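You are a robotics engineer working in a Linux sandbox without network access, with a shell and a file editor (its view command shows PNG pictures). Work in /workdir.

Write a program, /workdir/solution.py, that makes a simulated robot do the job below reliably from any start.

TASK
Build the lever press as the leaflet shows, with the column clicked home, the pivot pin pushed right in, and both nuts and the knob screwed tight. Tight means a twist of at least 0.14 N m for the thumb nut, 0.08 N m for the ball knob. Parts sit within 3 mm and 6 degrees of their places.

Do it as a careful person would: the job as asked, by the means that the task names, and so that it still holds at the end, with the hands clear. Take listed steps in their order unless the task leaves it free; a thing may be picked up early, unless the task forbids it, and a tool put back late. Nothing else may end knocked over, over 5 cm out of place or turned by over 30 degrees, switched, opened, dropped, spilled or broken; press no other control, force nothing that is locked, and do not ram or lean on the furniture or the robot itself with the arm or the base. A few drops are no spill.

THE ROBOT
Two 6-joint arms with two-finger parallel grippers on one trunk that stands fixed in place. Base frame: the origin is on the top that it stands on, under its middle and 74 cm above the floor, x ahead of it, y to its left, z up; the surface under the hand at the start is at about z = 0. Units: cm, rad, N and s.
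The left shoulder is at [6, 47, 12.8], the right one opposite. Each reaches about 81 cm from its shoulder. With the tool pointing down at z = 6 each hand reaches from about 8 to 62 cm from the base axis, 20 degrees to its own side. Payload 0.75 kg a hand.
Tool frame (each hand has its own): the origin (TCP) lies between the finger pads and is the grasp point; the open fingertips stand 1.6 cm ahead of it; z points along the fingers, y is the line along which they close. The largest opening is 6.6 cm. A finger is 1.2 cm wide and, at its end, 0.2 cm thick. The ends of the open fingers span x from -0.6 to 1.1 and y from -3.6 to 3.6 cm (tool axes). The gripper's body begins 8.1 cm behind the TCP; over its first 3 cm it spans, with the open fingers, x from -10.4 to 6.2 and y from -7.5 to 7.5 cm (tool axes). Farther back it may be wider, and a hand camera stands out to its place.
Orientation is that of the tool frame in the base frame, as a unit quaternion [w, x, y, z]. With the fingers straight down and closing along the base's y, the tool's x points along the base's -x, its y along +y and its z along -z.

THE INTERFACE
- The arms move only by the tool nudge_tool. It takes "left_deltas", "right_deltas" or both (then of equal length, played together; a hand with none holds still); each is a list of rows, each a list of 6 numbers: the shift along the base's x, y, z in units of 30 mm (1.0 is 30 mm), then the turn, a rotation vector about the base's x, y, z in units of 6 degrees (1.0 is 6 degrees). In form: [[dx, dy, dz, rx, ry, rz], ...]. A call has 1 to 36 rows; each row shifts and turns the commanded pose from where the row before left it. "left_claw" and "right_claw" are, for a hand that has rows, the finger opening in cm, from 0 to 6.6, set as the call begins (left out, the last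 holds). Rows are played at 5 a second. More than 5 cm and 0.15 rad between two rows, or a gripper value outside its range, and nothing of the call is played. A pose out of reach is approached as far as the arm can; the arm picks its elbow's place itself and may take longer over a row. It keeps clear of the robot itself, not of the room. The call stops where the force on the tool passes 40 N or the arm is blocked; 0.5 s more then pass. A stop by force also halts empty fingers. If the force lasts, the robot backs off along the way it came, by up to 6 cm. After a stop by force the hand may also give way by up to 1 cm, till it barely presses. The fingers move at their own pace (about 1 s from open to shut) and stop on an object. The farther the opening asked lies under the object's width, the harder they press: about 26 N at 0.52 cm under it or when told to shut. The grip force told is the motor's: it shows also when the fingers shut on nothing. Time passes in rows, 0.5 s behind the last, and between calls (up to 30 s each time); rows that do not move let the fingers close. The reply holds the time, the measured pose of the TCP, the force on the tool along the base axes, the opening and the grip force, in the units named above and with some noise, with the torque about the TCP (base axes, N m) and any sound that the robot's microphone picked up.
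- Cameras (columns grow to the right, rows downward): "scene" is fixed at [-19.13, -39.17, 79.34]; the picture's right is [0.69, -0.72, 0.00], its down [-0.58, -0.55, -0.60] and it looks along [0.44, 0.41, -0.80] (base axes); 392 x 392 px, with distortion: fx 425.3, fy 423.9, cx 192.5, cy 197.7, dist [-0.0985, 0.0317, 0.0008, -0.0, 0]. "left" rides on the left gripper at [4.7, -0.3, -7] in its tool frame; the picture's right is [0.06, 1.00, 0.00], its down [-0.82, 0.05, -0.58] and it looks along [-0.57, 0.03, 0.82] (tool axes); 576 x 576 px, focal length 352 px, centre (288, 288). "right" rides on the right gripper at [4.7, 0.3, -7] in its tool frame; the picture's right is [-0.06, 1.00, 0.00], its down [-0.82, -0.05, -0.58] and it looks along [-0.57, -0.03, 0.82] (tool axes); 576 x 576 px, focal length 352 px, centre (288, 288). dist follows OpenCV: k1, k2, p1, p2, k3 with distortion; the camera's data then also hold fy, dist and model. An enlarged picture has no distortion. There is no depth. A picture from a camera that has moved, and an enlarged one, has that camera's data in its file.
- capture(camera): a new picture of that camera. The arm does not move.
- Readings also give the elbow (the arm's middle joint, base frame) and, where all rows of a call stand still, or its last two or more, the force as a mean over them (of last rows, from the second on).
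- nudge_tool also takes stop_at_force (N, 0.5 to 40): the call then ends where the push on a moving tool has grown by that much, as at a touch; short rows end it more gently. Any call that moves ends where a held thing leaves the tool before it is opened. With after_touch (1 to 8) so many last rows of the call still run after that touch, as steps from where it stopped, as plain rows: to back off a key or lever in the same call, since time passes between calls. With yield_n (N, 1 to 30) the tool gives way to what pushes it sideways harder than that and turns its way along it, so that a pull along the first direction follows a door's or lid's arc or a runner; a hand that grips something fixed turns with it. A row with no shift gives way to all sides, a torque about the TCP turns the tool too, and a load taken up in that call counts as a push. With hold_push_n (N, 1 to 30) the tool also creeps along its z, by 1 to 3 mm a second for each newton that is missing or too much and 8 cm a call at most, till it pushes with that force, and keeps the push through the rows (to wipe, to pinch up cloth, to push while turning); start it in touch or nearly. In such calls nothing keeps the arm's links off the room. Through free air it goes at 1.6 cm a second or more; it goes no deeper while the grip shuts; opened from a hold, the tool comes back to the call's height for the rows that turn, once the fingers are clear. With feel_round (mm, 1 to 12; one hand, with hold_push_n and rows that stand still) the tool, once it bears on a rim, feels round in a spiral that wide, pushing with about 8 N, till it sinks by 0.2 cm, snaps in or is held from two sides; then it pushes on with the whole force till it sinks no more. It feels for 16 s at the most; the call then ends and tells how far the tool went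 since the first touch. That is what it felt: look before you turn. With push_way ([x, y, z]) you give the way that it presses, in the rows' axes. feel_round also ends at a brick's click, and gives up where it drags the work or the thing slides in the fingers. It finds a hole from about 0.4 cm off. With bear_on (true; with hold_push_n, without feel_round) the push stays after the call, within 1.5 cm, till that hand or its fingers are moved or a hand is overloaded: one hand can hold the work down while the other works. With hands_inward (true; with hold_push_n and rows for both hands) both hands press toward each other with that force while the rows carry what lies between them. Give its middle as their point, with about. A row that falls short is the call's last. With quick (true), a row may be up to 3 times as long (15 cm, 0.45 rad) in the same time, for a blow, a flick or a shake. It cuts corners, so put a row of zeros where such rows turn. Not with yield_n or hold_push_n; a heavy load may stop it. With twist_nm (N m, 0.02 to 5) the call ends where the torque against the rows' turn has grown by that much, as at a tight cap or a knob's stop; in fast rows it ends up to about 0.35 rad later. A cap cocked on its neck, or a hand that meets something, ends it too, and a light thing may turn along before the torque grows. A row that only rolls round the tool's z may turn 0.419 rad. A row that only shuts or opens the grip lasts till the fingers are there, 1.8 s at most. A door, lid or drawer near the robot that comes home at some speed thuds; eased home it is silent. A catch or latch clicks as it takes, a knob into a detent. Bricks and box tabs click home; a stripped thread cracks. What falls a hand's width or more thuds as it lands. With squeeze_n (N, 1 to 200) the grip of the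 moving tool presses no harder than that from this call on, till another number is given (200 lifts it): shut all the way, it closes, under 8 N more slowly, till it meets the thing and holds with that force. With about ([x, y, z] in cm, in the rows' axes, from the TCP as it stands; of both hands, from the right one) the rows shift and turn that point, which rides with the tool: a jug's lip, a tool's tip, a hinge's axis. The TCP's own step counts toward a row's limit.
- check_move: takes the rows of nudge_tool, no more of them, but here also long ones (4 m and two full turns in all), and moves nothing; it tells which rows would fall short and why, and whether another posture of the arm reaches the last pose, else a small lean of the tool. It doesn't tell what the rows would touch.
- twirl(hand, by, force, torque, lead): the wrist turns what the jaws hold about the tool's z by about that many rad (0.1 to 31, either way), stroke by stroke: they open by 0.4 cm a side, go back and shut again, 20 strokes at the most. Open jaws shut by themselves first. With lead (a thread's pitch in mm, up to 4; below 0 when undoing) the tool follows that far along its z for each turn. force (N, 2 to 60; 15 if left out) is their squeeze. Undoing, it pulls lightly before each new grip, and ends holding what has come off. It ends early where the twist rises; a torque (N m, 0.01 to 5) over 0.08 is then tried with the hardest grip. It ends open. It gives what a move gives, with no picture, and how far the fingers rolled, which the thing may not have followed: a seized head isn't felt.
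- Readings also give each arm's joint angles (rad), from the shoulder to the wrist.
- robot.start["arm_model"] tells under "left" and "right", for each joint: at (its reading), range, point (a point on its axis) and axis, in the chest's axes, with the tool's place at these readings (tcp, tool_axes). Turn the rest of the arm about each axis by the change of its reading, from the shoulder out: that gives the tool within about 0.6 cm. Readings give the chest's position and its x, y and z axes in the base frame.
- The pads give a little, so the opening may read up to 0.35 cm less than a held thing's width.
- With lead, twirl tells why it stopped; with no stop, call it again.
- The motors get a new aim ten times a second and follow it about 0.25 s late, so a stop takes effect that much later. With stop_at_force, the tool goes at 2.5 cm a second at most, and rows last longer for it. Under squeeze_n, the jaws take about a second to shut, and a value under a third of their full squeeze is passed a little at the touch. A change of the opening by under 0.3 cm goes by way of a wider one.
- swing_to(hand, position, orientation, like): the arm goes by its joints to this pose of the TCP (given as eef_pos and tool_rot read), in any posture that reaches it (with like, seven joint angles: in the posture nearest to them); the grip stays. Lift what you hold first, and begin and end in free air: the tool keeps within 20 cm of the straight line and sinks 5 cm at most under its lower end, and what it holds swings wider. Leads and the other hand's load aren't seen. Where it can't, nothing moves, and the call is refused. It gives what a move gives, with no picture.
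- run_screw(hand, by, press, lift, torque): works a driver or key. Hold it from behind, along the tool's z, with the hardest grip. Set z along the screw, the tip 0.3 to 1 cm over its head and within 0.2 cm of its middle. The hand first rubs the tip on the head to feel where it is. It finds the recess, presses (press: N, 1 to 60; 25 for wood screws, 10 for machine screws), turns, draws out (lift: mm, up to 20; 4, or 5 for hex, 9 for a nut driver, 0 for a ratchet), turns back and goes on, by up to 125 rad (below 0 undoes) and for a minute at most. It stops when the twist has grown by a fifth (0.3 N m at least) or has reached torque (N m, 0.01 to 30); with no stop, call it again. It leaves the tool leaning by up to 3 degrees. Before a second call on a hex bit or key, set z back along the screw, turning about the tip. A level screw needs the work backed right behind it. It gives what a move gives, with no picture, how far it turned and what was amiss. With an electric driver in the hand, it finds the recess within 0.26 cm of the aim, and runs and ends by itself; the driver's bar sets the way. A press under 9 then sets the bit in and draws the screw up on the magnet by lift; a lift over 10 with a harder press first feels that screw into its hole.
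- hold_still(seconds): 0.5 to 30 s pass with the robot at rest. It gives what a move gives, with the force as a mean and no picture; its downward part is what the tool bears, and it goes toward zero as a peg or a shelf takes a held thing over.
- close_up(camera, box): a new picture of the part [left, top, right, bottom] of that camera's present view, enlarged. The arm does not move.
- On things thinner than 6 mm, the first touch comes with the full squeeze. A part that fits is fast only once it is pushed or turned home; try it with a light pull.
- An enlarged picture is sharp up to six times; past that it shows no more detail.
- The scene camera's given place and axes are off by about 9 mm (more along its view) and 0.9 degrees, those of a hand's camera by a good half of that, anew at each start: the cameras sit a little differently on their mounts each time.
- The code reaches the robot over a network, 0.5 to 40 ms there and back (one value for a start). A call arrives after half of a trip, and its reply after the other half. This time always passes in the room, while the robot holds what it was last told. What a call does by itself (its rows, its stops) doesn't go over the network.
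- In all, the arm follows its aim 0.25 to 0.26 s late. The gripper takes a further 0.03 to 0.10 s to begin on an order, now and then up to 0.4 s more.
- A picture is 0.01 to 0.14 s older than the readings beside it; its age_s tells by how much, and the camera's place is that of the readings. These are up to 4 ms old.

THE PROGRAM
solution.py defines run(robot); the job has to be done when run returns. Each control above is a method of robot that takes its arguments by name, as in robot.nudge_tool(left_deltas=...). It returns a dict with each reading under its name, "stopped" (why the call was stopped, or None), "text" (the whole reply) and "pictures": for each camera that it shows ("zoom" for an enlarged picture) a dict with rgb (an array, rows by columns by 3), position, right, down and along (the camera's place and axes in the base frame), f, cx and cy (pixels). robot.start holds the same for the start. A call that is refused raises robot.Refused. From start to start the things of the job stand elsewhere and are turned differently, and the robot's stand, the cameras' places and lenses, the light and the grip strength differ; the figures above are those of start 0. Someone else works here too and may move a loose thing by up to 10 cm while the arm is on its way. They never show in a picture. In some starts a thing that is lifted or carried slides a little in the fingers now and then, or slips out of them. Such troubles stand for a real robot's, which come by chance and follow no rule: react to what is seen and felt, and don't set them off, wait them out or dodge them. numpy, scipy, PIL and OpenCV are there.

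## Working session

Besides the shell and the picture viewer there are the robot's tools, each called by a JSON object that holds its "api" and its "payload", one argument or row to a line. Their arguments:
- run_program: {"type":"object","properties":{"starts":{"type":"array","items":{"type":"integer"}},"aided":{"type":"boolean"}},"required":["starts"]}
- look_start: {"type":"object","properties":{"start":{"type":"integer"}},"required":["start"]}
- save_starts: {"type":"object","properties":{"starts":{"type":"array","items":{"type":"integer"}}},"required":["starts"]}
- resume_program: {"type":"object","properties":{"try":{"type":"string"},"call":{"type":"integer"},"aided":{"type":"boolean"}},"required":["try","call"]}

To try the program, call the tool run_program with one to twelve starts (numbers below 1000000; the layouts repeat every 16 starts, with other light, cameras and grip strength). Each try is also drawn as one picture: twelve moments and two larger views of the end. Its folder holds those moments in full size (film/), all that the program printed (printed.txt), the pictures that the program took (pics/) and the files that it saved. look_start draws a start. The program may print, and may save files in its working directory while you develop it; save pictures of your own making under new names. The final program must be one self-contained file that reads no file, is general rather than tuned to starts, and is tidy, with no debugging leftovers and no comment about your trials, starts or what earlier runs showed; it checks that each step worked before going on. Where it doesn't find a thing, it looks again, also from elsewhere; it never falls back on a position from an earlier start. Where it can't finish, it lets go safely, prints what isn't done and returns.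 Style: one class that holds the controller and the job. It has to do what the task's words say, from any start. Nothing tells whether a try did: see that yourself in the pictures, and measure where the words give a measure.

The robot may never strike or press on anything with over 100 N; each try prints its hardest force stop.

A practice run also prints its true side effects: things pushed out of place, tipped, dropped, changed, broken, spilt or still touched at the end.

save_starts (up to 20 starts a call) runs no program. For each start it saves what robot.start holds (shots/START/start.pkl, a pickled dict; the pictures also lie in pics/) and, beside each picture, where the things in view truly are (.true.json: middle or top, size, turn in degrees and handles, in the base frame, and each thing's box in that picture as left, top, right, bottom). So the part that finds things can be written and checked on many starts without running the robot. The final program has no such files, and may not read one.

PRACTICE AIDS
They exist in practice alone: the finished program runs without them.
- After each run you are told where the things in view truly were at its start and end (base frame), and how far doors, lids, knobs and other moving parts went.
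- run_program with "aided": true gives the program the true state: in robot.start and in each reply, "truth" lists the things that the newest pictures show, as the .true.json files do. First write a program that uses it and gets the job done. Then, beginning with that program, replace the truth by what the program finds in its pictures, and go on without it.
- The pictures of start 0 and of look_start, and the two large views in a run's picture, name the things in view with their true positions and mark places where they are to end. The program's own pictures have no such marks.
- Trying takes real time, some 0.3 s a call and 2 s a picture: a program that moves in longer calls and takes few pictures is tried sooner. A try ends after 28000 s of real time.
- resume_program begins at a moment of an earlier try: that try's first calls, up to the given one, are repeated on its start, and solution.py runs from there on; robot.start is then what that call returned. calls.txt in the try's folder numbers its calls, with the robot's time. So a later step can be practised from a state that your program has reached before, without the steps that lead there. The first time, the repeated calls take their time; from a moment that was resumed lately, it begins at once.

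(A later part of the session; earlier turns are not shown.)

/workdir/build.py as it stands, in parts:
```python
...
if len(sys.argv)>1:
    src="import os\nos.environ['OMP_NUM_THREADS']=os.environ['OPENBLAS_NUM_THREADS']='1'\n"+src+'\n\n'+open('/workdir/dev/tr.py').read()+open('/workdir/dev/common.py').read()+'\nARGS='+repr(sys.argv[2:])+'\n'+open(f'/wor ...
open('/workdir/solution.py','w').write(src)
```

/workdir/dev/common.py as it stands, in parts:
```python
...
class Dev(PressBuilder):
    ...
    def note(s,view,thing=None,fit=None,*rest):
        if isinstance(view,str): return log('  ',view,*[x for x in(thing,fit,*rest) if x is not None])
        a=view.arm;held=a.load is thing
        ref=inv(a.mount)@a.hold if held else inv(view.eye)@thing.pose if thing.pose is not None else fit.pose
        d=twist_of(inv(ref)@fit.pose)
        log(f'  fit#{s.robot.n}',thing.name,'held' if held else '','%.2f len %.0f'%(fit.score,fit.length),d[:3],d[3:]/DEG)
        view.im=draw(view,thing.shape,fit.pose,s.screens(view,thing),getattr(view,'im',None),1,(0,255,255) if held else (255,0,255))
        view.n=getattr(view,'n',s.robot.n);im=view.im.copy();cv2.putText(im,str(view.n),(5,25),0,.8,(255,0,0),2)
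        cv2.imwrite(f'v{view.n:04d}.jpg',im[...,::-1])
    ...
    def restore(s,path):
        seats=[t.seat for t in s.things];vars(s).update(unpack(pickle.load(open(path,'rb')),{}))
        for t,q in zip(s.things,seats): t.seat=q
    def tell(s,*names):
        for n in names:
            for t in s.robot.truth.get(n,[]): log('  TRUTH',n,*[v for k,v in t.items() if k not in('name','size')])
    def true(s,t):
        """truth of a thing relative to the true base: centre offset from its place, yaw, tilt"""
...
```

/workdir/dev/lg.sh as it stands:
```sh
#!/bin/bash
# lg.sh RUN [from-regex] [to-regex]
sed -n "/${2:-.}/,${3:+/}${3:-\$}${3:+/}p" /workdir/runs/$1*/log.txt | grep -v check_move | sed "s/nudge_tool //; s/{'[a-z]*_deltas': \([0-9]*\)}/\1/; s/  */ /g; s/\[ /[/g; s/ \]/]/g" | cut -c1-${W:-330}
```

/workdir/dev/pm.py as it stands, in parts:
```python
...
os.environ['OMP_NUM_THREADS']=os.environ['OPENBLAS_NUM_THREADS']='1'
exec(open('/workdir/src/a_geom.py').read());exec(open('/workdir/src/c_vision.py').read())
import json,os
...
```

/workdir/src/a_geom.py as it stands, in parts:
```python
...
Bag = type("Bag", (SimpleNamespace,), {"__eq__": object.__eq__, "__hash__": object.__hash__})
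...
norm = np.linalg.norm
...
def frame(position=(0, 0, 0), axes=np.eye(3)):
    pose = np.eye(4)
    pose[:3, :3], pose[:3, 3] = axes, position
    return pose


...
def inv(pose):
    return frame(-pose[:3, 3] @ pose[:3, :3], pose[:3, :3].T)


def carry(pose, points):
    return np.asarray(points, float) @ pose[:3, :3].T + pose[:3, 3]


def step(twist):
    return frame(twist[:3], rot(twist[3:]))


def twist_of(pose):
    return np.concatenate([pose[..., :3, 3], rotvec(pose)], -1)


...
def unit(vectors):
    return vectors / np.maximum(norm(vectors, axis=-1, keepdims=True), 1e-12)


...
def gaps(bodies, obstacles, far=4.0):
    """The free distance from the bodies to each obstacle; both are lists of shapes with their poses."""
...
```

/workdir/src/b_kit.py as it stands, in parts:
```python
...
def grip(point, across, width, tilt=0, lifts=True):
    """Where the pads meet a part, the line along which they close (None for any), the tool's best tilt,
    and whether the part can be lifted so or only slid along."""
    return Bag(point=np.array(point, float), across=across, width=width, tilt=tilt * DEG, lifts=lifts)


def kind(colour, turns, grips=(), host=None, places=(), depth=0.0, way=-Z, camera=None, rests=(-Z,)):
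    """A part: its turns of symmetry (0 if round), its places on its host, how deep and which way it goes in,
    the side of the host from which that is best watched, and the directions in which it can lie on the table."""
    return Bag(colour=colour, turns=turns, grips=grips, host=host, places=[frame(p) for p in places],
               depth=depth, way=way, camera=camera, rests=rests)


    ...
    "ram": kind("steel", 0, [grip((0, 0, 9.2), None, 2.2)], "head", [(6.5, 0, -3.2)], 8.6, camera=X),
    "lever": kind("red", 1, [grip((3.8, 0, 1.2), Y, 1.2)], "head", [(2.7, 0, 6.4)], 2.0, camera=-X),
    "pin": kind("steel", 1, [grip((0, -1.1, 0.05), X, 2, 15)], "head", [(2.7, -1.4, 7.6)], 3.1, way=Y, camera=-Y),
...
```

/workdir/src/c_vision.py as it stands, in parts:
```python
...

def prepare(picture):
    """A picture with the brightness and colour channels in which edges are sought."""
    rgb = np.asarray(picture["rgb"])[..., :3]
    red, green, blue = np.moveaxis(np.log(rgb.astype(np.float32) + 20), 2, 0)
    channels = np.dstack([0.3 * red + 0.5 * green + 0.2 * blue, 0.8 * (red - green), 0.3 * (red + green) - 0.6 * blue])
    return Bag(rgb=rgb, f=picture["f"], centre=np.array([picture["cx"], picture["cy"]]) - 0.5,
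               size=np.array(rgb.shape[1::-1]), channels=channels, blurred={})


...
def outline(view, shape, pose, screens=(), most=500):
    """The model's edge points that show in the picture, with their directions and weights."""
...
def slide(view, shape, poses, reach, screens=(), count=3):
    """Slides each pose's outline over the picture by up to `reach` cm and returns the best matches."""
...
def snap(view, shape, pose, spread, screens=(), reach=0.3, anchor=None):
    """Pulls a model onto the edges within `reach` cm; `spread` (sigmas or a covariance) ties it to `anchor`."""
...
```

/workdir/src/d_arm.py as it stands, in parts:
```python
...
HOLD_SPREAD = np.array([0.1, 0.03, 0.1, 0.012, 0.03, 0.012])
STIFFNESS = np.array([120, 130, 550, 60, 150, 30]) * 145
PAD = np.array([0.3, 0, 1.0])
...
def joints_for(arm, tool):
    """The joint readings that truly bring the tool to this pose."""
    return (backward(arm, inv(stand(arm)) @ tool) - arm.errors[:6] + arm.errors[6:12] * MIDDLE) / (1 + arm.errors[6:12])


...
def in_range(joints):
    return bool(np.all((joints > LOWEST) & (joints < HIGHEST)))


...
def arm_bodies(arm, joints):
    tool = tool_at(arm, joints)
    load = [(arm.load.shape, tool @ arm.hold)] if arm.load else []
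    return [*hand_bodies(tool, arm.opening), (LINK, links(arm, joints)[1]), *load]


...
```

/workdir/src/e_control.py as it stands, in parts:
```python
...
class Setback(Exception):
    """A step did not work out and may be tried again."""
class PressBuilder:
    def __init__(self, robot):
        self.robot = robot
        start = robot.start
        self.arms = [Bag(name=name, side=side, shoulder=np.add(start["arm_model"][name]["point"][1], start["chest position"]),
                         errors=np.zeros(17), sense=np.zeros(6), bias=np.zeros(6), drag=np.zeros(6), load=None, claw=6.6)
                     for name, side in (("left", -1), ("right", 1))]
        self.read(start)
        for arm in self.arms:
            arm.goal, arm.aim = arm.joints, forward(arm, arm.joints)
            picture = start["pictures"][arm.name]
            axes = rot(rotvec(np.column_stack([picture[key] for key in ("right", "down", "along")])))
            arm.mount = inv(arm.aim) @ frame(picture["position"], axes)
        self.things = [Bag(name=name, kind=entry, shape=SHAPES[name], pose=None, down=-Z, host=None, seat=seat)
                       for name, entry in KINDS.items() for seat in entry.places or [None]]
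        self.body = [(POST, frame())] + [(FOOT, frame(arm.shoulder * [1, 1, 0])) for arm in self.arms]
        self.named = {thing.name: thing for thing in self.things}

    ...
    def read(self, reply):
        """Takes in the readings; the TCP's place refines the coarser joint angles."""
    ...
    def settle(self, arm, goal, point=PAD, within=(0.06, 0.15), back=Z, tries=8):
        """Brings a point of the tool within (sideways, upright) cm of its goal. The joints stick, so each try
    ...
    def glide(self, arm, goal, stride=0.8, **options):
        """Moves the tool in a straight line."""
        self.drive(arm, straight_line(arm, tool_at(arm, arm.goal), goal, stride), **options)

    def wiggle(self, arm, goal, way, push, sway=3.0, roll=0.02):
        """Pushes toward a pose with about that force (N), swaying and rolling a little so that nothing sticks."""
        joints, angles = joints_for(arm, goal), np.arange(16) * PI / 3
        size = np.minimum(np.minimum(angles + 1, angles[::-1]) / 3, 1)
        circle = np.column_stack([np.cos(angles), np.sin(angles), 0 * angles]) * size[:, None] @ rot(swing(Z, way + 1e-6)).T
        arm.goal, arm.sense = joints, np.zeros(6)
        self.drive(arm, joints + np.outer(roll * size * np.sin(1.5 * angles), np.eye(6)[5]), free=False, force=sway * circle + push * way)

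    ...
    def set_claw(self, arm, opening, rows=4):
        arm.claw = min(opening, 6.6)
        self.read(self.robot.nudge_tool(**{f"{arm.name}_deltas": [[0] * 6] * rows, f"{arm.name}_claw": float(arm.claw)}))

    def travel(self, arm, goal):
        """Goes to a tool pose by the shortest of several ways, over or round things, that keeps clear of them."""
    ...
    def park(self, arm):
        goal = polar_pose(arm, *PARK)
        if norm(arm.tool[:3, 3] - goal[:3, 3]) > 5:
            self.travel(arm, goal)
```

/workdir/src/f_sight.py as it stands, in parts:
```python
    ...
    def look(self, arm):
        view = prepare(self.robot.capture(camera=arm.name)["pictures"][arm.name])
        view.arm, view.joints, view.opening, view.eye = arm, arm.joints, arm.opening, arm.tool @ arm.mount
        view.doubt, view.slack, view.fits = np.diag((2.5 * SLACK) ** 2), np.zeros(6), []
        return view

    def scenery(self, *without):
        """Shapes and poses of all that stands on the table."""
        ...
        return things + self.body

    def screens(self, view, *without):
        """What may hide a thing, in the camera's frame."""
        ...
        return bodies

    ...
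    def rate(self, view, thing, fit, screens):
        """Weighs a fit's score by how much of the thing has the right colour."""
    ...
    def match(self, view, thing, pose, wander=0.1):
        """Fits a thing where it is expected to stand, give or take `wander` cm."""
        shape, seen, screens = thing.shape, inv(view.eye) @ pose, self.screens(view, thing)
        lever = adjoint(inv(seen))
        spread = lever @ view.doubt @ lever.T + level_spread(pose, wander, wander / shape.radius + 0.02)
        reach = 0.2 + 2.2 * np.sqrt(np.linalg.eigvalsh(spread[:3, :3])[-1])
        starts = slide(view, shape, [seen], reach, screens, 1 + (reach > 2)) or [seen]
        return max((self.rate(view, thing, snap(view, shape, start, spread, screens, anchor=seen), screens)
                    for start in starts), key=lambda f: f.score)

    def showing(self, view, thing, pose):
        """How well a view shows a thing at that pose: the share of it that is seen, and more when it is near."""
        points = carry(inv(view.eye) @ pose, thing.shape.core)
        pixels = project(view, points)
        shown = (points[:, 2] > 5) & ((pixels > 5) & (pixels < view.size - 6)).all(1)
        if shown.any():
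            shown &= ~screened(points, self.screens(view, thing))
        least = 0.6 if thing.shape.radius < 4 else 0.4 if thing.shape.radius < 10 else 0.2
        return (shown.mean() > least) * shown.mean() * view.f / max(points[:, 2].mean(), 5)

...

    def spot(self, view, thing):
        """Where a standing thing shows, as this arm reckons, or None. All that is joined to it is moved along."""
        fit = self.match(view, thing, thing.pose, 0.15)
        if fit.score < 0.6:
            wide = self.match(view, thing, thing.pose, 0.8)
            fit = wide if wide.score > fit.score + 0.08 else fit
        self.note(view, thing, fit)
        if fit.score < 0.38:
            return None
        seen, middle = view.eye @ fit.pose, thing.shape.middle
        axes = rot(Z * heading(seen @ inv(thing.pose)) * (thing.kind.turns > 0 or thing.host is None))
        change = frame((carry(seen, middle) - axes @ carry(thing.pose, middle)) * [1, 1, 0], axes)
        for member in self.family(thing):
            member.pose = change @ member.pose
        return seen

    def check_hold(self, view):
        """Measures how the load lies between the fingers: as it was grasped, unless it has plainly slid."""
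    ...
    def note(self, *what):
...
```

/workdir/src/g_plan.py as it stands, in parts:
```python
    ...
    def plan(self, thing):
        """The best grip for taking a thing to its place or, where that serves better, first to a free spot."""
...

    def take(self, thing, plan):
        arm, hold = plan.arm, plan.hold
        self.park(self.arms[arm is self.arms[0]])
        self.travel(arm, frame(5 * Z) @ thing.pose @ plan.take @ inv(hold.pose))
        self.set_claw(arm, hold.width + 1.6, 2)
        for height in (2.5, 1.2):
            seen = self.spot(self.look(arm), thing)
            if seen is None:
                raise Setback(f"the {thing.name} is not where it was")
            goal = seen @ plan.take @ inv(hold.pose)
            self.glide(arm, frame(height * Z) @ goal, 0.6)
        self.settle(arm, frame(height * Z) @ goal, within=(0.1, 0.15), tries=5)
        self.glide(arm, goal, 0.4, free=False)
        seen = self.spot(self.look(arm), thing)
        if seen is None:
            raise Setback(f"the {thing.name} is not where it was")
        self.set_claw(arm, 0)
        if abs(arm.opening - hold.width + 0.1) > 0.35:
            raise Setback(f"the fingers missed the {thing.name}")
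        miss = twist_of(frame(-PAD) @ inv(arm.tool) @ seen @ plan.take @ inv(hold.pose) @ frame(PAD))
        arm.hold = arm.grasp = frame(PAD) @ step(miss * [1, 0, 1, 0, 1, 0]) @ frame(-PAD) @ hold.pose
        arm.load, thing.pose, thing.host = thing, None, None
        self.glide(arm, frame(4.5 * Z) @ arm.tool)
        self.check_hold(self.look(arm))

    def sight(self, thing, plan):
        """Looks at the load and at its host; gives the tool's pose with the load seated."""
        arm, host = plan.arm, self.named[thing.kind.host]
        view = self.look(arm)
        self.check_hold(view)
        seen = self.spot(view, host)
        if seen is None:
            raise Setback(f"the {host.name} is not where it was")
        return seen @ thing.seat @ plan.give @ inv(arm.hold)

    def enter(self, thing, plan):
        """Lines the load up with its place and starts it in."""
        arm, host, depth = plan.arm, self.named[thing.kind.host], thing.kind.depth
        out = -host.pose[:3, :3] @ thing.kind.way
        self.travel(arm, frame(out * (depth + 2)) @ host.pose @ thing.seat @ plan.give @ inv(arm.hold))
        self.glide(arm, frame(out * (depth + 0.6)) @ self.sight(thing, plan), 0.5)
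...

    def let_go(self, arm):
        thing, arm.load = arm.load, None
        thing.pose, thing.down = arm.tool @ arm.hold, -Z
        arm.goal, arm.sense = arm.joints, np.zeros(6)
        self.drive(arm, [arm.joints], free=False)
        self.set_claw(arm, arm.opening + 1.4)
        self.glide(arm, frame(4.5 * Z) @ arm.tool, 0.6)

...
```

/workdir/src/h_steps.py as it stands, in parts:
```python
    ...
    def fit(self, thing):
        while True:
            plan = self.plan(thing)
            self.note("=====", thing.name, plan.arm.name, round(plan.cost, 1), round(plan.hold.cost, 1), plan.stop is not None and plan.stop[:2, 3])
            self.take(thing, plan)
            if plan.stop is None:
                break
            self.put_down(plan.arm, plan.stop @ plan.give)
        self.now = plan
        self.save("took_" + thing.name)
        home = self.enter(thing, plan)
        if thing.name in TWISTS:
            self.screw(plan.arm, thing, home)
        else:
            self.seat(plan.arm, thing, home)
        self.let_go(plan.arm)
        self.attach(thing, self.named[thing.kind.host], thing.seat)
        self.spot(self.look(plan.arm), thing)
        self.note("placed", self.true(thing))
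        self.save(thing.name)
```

View /workdir/tmp/a.png

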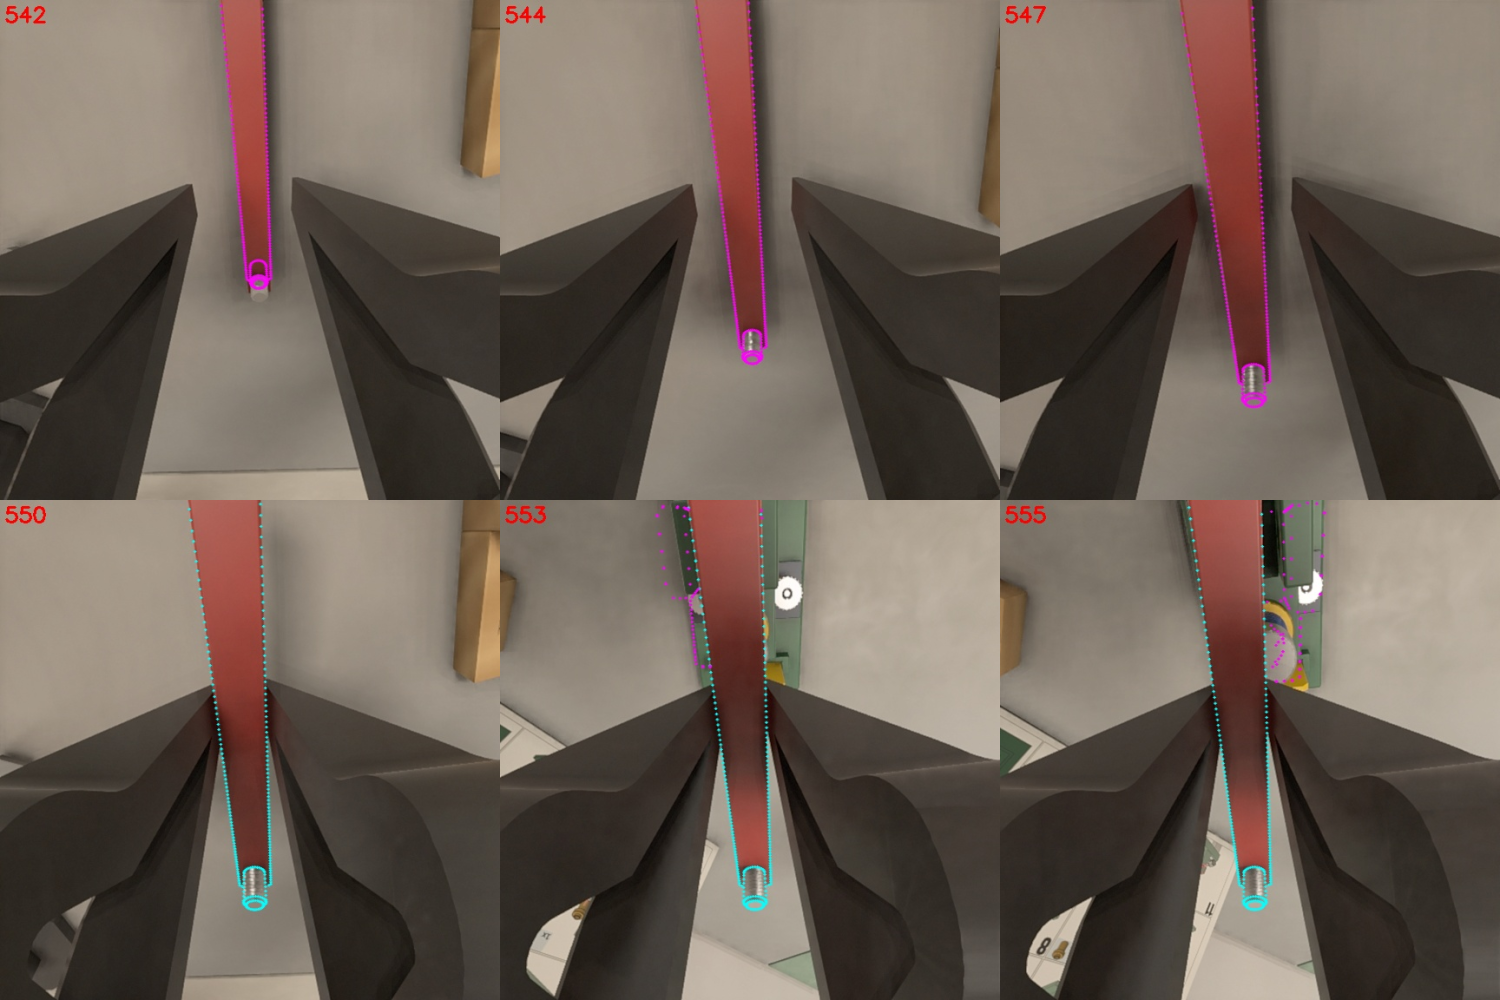

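```bash
cd /workdir && python3 - <<'E'
p='src/f_sight.py';s=open(p).read()
a=s.index('        reach = 0.2 + 2.2 * np.sqrt');b=s.index('    def showing(')
s=s[:a]+'''        sigma = np.sqrt(np.linalg.eigvalsh(spread[:3, :3])[-1])
        starts = [seen] * int(sigma < 0.3) + slide(view, shape, [seen], 0.2 + 2.2 * sigma, screens, 1 + (sigma > 0.8))
        fits = [self.rate(view, thing, snap(view, shape, start, spread, screens, anchor=seen), screens) for start in starts or [seen]]
        return max(fits, key=lambda fit: fit.score - 0.01 * (norm((fit.pose - seen)[:3, 3]) / sigma) ** 2)

'''+s[b:]
a=s.index('    def spot(');b=s.index('        self.note(view, thing, fit)\n        if fit.score < 0.38')
s=s[:a]+'''    def vantage(self, arm, thing, tool):
        """That tool pose, or one a little aside from which more of the thing shows."""
        best, obstacles, room = Bag(length=-1, tool=tool), self.scenery(), None
        across = unit(tool[:3, 1] * [1, 1, 0])
        for x, y in ((0, 0), (3, 0), (-3, 0), (0, 3), (0, -3), (2, 3), (2, -3), (-2, 3), (-2, -3)):
            moved = frame(x * np.cross(Z, across) + y * across) @ tool
            joints = joints_for(arm, moved)
            gap = gaps(arm_bodies(arm, joints), obstacles, 1.5).min()
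            room = gap if room is None else room
            if in_range(joints) and gap >= room:
                view = Bag(**vars(arm.lens), arm=arm, eye=moved @ arm.mount, opening=arm.opening)
                length = outline(view, thing.shape, inv(view.eye) @ thing.pose, self.screens(view, thing)).weight.sum()
                if length / (1 + 0.05 * np.hypot(x, y)) > best.length:
                    best = Bag(length=length / (1 + 0.05 * np.hypot(x, y)), tool=moved)
        return best.tool

    def follow(self, view, thing, seen):
        """Refines where this arm saw a thing a moment ago; None if it is no longer there."""
        fit = snap(view, thing.shape, inv(view.eye) @ seen, FOLLOW_SPREAD, self.screens(view, thing), 0.2)
        self.note(view, thing, fit, seen)
        return view.eye @ fit.pose if fit.score > 0.4 or fit.length < 5 else None

    def spot(self, view, thing):
        """Where a standing thing shows, as this arm reckons, or None. All that is joined to it is moved along."""
        fit = self.match(view, thing, thing.pose, 0.15)
        if fit.score < 0.6:
            wide = self.match(view, thing, thing.pose, 0.8)
            fit = wide if wide.score > fit.score + 0.08 else fit
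'''+s[b:]
open(p,'w').write(s)
p='src/d_arm.py';s=open(p).read()
s=s.replace("STIFFNESS =","FOLLOW_SPREAD = np.array([0.06, 0.06, 0.06, 0.005, 0.005, 0.008])\nSTIFFNESS =")
open(p,'w').write(s)
p='src/e_control.py';s=open(p).read()
s=s.replace('''frame(picture["position"], axes)
''','''frame(picture["position"], axes)
            arm.lens = lens_of(picture)
''')
open(p,'w').write(s)
p='src/c_vision.py';s=open(p).read()
s=s.replace('''def prepare(picture):''','''def lens_of(picture):
    return Bag(f=picture["f"], centre=np.array([picture["cx"], picture["cy"]]) - 0.5, size=np.array(np.shape(picture["rgb"])[1::-1]))


def prepare(picture):''')
s=s.replace('''    return Bag(rgb=rgb, f=picture["f"], centre=np.array([picture["cx"], picture["cy"]]) - 0.5,
               size=np.array(rgb.shape[1::-1]), channels=channels, blurred={})''','''    return Bag(**vars(lens_of(picture)), rgb=rgb, channels=channels, blurred={})''')
open(p,'w').write(s)
p='dev/common.py';s=open(p).read()
s=s.replace("seats=[t.seat for t in s.things];","lens=[a.lens for a in s.arms];seats=[t.seat for t in s.things];").replace("        for t,q in zip(s.things,seats): t.seat=q\n","        for t,q in zip(s.things,seats): t.seat=q\n        for a,l in zip(s.arms,lens): a.lens=l\n")
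s=s.replace("if held else inv(view.eye)@thing.pose if","if held else inv(view.eye)@rest[0] if rest else inv(view.eye)@thing.pose if")
open(p,'w').write(s)
p='src/g_plan.py';s=open(p).read()
a=s.index('    def take(');b=s.index('    def let_go(')
s=s[:a]+'''    def take(self, thing, plan):
        arm, hold = plan.arm, plan.hold
        reach = plan.take @ inv(hold.pose)
        self.park(self.arms[arm is self.arms[0]])
        self.set_claw(arm, hold.width + 1.6, 2)
        self.travel(arm, self.vantage(arm, thing, frame(5 * Z) @ thing.pose @ reach))
        seen = self.spot(self.look(arm), thing)
        if seen is not None:
            self.glide(arm, frame(4 * Z) @ seen @ reach)
            self.glide(arm, frame(2 * Z) @ seen @ reach, 0.5)
            seen = self.follow(self.look(arm), thing, seen)
        if seen is not None:
            self.settle(arm, frame(2 * Z) @ seen @ reach, within=(0.1, 0.15))
            self.glide(arm, seen @ reach, 0.4, free=False)
            seen = self.follow(self.look(arm), thing, seen)
        if seen is None:
            raise Setback(f"the {thing.name} is not where it was")
        self.set_claw(arm, 0)
        self.note("took", (arm.tool - seen @ reach)[:3, 3], arm.opening)
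        if abs(arm.opening - hold.width + 0.1) > 0.35:
            raise Setback(f"the fingers missed the {thing.name}")
        miss = twist_of(frame(-PAD) @ inv(arm.tool) @ seen @ reach @ frame(PAD))
        arm.hold = arm.grasp = frame(PAD) @ step(miss * [1, 0, 1, 0, 1, 0]) @ frame(-PAD) @ hold.pose
        arm.load, thing.pose, thing.host = thing, None, None
        self.glide(arm, frame(4.5 * Z) @ arm.tool)
        self.check_hold(self.look(arm))

    def enter(self, thing, plan):
        """Lines the load up with its place and starts it in. Gives the load's pose once it is home."""
        arm, host, depth = plan.arm, self.named[thing.kind.host], thing.kind.depth
        out, tip = -host.pose[:3, :3] @ thing.kind.way, np.maximum(thing.kind.way, 0) * depth

        def over(seen, gap):
            return frame(out * (depth + gap)) @ seen @ thing.seat @ plan.give @ inv(arm.hold)

        for _ in range(5):
            self.travel(arm, self.vantage(arm, host, over(host.pose, 2)))
            view = self.look(arm)
            self.check_hold(view)
            seen = self.spot(view, host)
            if seen is None:
                raise Setback(f"the {host.name} is not where it was")
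            self.glide(arm, over(seen, 1.8))
            self.glide(arm, over(seen, 0.5), 0.4)
            view = self.look(arm)
            self.check_hold(view)
            seen = self.follow(view, host, seen)
            if seen is None:
                continue
            home = seen @ thing.seat @ plan.give
            self.settle(arm, over(seen, 0.35), carry(arm.hold, tip), (0.045, 0.15), out)
            self.note("settled", carry(arm.tool @ arm.hold, tip) - carry(home, tip), self.true(thing))
            started = over(seen, -0.7)
            self.glide(arm, started, 0.25, free=False)
            for sway in (2.5, 4):
                self.note("entered", carry(arm.tool @ arm.hold, tip) - carry(home, tip), self.true(thing))
                if (arm.tool - started)[:3, 3] @ out > 0.4:
                    self.wiggle(arm, started, -out, 4, sway)
            self.check_hold(self.look(arm))
            self.note("entered", carry(arm.tool @ arm.hold, tip) - carry(home, tip), self.true(thing))
            if (carry(arm.tool @ arm.hold, tip) - carry(home, tip)) @ out < depth - 0.27:
                return home
            arm.goal = arm.joints
            self.glide(arm, frame(1.5 * out) @ arm.tool, 0.4, free=False)
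        raise Setback(f"the {thing.name} would not go in")

'''+s[b:]
open(p,'w').write(s)
p='src/h_steps.py';s=open(p).read()
s=s.replace("home = self.enter(thing, plan)\n","home = self.enter(thing, plan) @ inv(plan.arm.hold)\n")
open(p,'w').write(s)
p='src/b_kit.py';s=open(p).read()
s=s.replace("grip((3.8, 0, 1.2), Y, 1.2)","grip((3.5, 0, 1.2), Y, 1.2)")
open(p,'w').write(s)
E
python3 build.py t1 037:ram 11 12 13
```

```text
(no output)
```

{"api": "resume_program", "payload": {
  "try": "037_start7",
  "call": 533,
  "aided": true
}}

```text
start 7: the program crashed; ended at 1016 s after 283 calls; force stops 0; side effects: none; picture: runs/038_start7/film.png
truly, at the start (base frame, cm): press base middle [24.2, -1.9, 1.9], turned 52.0 degrees; die plate middle [39.5, 14.0, 0.5], turned -87.0 degrees; brass nest middle [40.4, 41.8, 1.2], turned 10.0 degrees; press head middle [15.2, 19.1, 4.4], turned -93.0 degrees; guide bush middle [51.7, -27.4, 1.9], turned 160.0 degrees; return spring middle [37.4, -4.2, 1.1], turned 124.0 degrees; steel ram middle [42.6, -15.5, 5.2], turned -74.0 degrees; finger guard middle [44.1, -20.5, 3.4], turned -74.0 degrees; red lever middle [31.9, -22.7, 1.6], turned -88.0 degrees; pivot pin middle [21.4, -28.6, 0.9], turned -114.0 degrees; thumb nut middle [24.5, 26.5, 0.7], turned 48.0 degrees; thumb nut middle [13.2, 31.8, 0.7], turned -160.0 degrees; square column middle [43.3, 27.5, 5.6], turned -95.0 degrees; ball knob middle [41.7, -44.3, 1.4], turned 52.0 degrees; wooden holder middle [43.3, -18.0, 1.5], turned -74.0 degrees; leaflet middle [60.2, 1.5, 13.3], turned -88.0 degrees
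truly, at the end (base frame, cm): press base middle [24.1, -1.8, 1.9], turned 53.0 degrees; die plate middle [24.4, -1.3, 1.9], turned -127.0 degrees; brass nest middle [24.4, -1.3, 2.6], turned -127.0 degrees; press head middle [22.5, -3.9, 14.8], turned 53.0 degrees; guide bush middle [24.4, -1.4, 12.1], turned 140.0 degrees; return spring middle [24.5, -1.3, 14.6], turned -45.0 degrees; steel ram middle [24.4, -1.3, 11.9], turned -157.0 degrees; finger guard middle [28.0, 3.4, 4.4], turned -128.0 degrees; red lever middle [25.3, 0.1, 18.2], turned 54.0 degrees; pivot pin middle [24.7, -22.3, 0.9], turned -16.0 degrees; thumb nut middle [21.9, 0.6, 3.1], turned 157.0 degrees; ball knob middle [10.8, 6.0, 1.4], turned 113.0 degrees; wooden holder middle [43.3, -17.9, 1.5], turned -74.0 degrees
truly, parts that move: brown box left lid wing turns from 90 (shut) to 0 (open) degrees: 0 at the start, 0 to 0 on the way, 0 at the end
Traceback (most recent call last):
  File "solution.py", line 1446, in run
    for k in ARGS[1:]: b.fit(b.things[int(k)])
                       ~~~~~^^^^^^^^^^^^^^^^^^
  File "solution.py", line 1333, in fit
    plan = self.plan(thing)
  File "solution.py", line 1204, in plan
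    raise Setback(f"there is no grip that takes the {thing.name} to its place")
<run_path>.Setback: there is no grip that takes the knob to its place
```

```bash
cd /workdir; dev/lg.sh 038 | grep -v "^ #.* [0-9]* $" | uniq | cut -c1-200
```

```text
 ===== lever right 1.9 0.0 False
 fit#541 lever 0.78 len 43 [0.01 -0.01 -0.08] [-0.93 -0.55 0.12]
 fit#544 lever 0.74 len 25 [0.06 0.03 0.02] [-0. 0.12 -0.34]
 fit#546 lever 0.75 len 24 [0.04 -0.03 0.] [0.04 0.23 -0.08]
 took [0. -0.01 -0.17] 1.16
 fit#549 lever held 0.78 len 24 [0.16 -0.01 -0.05] [0.22 0.22 0.14]
CHECKPOINT took_lever 549
 fit#552 lever held 0.80 len 24 [-0.04 0. 0.06] [-0.28 0.23 -0.13]
 fit#552 head 0.67 len 48 [-0.17 -0.03 0.11] [0.34 0.42 0.43]
 fit#555 lever held 0.78 len 23 [0. -0. 0.07] [0.13 0.47 0.04]
 fit#555 head 0.77 len 12 [0.01 0. -0.13] [0.01 0.2 -0.24]
 settled [0.02 0.01 2.4] TRUE [-0. 0. 2.3] yaw 0 tilt 0 z [19.1, 22.4] base [24.1, -1.8] 53 0
 entered [-0.06 0.07 1.3] TRUE [-0.06 0.08 1.3] yaw 0 tilt 0 z [18.0, 21.3] base [24.1, -1.8] 53 0
 fit#563 lever held 0.77 len 23 [0.01 0. 0.03] [-0.03 0.18 -0.05]
 entered [-0.06 0.08 1.32] TRUE [-0.06 0.08 1.3] yaw 0 tilt 0 z [18.0, 21.3] base [24.1, -1.8] 53 0
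 left [-0.05 0. 0.48] TRUE [-0.14 0.02 0.4] yaw 0 tilt 1 z [17.1, 20.5] base [24.1, -1.8] 53 0
 wiggled [-0.09 -0.15 0.44] TRUE [-0.22 -0.04 0.4] yaw 0 tilt 0 z [17.1, 20.4] base [24.1, -1.8] 53 0
 left [-0.07 -0.12 0.41] TRUE [-0.22 -0.04 0.3] yaw 0 tilt 1 z [17.0, 20.4] base [24.1, -1.8] 53 0
 wiggled [-0.13 -0.08 0.39] TRUE [-0.2 0.1 0.3] yaw 0 tilt 1 z [17.0, 20.4] base [24.1, -1.8] 53 0
 left [-0.12 -0.05 0.36] TRUE [-0.2 0.1 0.3] yaw 0 tilt 1 z [16.9, 20.4] base [24.1, -1.8] 53 0
 wiggled [-0.1 -0.02 0.33] TRUE [-0.14 0.02 0.2] yaw 0 tilt 2 z [16.8, 20.5] base [24.1, -1.8] 53 0
 fit#573 lever 0.71 len 27 [0.09 -0.01 -0.16] [0.06 0.65 -0.16]
 placed TRUE [0.5 0. -0.1] yaw 0 tilt 5 z [16.1, 20.5] base [24.1, -1.8] 53 0
CHECKPOINT lever 573
 ===== pin right 1.9 0.1 False
 fit#594 pin 0.63 len 20 [0.02 0.08 0.12] [-0.23 0.1 -0.03]
 fit#597 pin 0.66 len 20 [-0. 0.06 -0.02] [0.02 0.02 -0.06]
 fit#599 pin 0.70 len 19 [0. 0.01 -0.] [0.11 -0.08 -0.11]
 took [0.06 0. -0.04] 1.86
 fit#602 pin held 0.69 len 16 [0.01 -0.06 0.09] [0.42 -0.16 0.07]
CHECKPOINT took_pin 602
 fit#605 pin held 0.59 len 16 [-0.01 0.18 -0.3] [1.99 0.06 -0.33]
 fit#605 head 0.74 len 33 [-0.07 0.09 0.06] [-0.04 0.72 -0.46]
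 fit#608 pin held 0.62 len 16 [0.01 -0.07 0.24] [-3.24 0.12 0.25]
 fit#608 head 0.72 len 31 [-0.04 -0.03 -0.01] [0.1 0.15 0.14]
 settled [2.76 -2.12 0.05] TRUE [0.13 -3.52 -0.] yaw 0 tilt 91 z [17.1, 18.9] base [24.1, -1.8] 53 0
 entered [1.79 -1.39 -0.03] TRUE [0.17 -2.24 -0.1] yaw 0 tilt 90 z [17.0, 18.8] base [24.1, -1.8] 53 0
 fit#612 pin held 0.69 len 13 [0. -0.06 0.02] [-2.54 0.15 -0.16]
 entered [1.85 -1.43 -0.14] TRUE [0.17 -2.24 -0.1] yaw 0 tilt 90 z [17.0, 18.8] base [24.1, -1.8] 53 0
 left [1.56 -1.18 0.05] TRUE [0.21 -1.96 -0.] yaw -1 tilt 91 z [17.0, 18.9] base [24.1, -1.8] 53 1
 wiggled [1.64 -1.19 -0.08] TRUE [0.21 -1.96 -0.1] yaw 0 tilt 94 z [16.9, 18.9] base [24.1, -1.8] 53 0
 left [1.31 -0.93 0.06] TRUE [0.19 -1.6 0.1] yaw 0 tilt 93 z [17.0, 19.1] base [24.1, -1.7] 53 2
 wiggled [1.12 -0.82 -0.02] TRUE [0.13 -1.52 -0.] yaw 0 tilt 95 z [17.0, 19.1] base [24.0, -1.7] 53 2
 left [0.69 -0.55 0.15] TRUE [0.12 -1.02 0.2] yaw -1 tilt 94 z [17.1, 19.2] base [24.0, -1.7] 53 4
 wiggled [0.24 -0.18 0.06] TRUE [0.18 -0.6 0.2] yaw 0 tilt 98 z [17.0, 19.4] base [23.9, -1.6] 53 6
 #620 r t=970 4 [24.29 -6.47 18.69] F [1.5 3.5 0.5] w 3.28 0 heard: thud
 fit#622 pin 0.62 len 17 [1.39 -1.67 0.03] [0.14 -0.12 0.91]
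 placed TRUE [-12.71 -12.07 -17.1] yaw -69 tilt 90 z [-0.4, 2.2] base [24.1, -1.8] 53 0
CHECKPOINT pin 622
 ===== knob right 4.2 0.0 [11. 6.]
 fit#663 knob 0.88 len 9 [0.13 0.01 -0.33] [0.01 0.07 0.]
 fit#666 knob 0.88 len 9 [0.02 -0.01 0.05] [0.01 0.01 0.]
 fit#668 knob 0.87 len 9 [0.01 -0.03 0.09] [0.01 0. 0.]
 took [-0.13 -0.04 -0.28] 2.69
 fit#671 knob held 0.87 len 7 [-0. 0.07 0.12] [-0.34 -0.01 -0.02]
 fit#675 knob held 0.88 len 7 [-0.01 -0.01 0.] [0.02 -0.02 -0.02]
 fit#681 knob 0.89 len 9 [0.02 -0.06 -0.31] [0.11 -0.03 0.01]
```

```bash
cd /workdir && ls && wc -l src/*.py dev/*.py && cat build.py
```

```text
build.py
data
dev
pics
runs
shots
solution.py
src
start0
tmp
   183 src/a_geom.py
    98 src/b_kit.py
   244 src/c_vision.py
   149 src/d_arm.py
   169 src/e_control.py
   274 src/f_sight.py
   173 src/g_plan.py
    58 src/h_steps.py
    18 dev/arms.py
    38 dev/cal1.py
    34 dev/cal2.py
    27 dev/cal3.py
    68 dev/common.py
    32 dev/ctl1.py
     9 dev/ctl2.py
    15 dev/ctl3.py
    37 dev/ctl4.py
     7 dev/ctl5.py
    13 dev/ctl6.py
    25 dev/ctl7.py
     9 dev/lay.py
    15 dev/layouts.py
    55 dev/lib0.py
    18 dev/m1.py
    12 dev/m2.py
    94 dev/metro.py
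    22 dev/off.py
    12 dev/pl.py
    60 dev/pm.py
    15 dev/sheet.py
     7 dev/st.py
    20 dev/sv.py
     4 dev/t1.py
    32 dev/t2.py
     5 dev/t3.py
    22 dev/t_ctl.py
    16 dev/t_ctl2.py
    20 dev/tr.py
     6 dev/vs.py
    10 dev/vz.py
  2125 total
import glob,sys
src=''.join(open(f).read() for f in sorted(glob.glob('/workdir/src/*.py')))
if len(sys.argv)>1:
    src="import os\nos.environ['OMP_NUM_THREADS']=os.environ['OPENBLAS_NUM_THREADS']='1'\n"+src+'\n\n'+open('/workdir/dev/tr.py').read()+open('/workdir/dev/common.py').read()+'\nARGS='+repr(sys.argv[2:])+'\n'+open(f'/workdir/dev/{sys.argv[1]}.py').read()
open('/workdir/solution.py','w').write(src)
```

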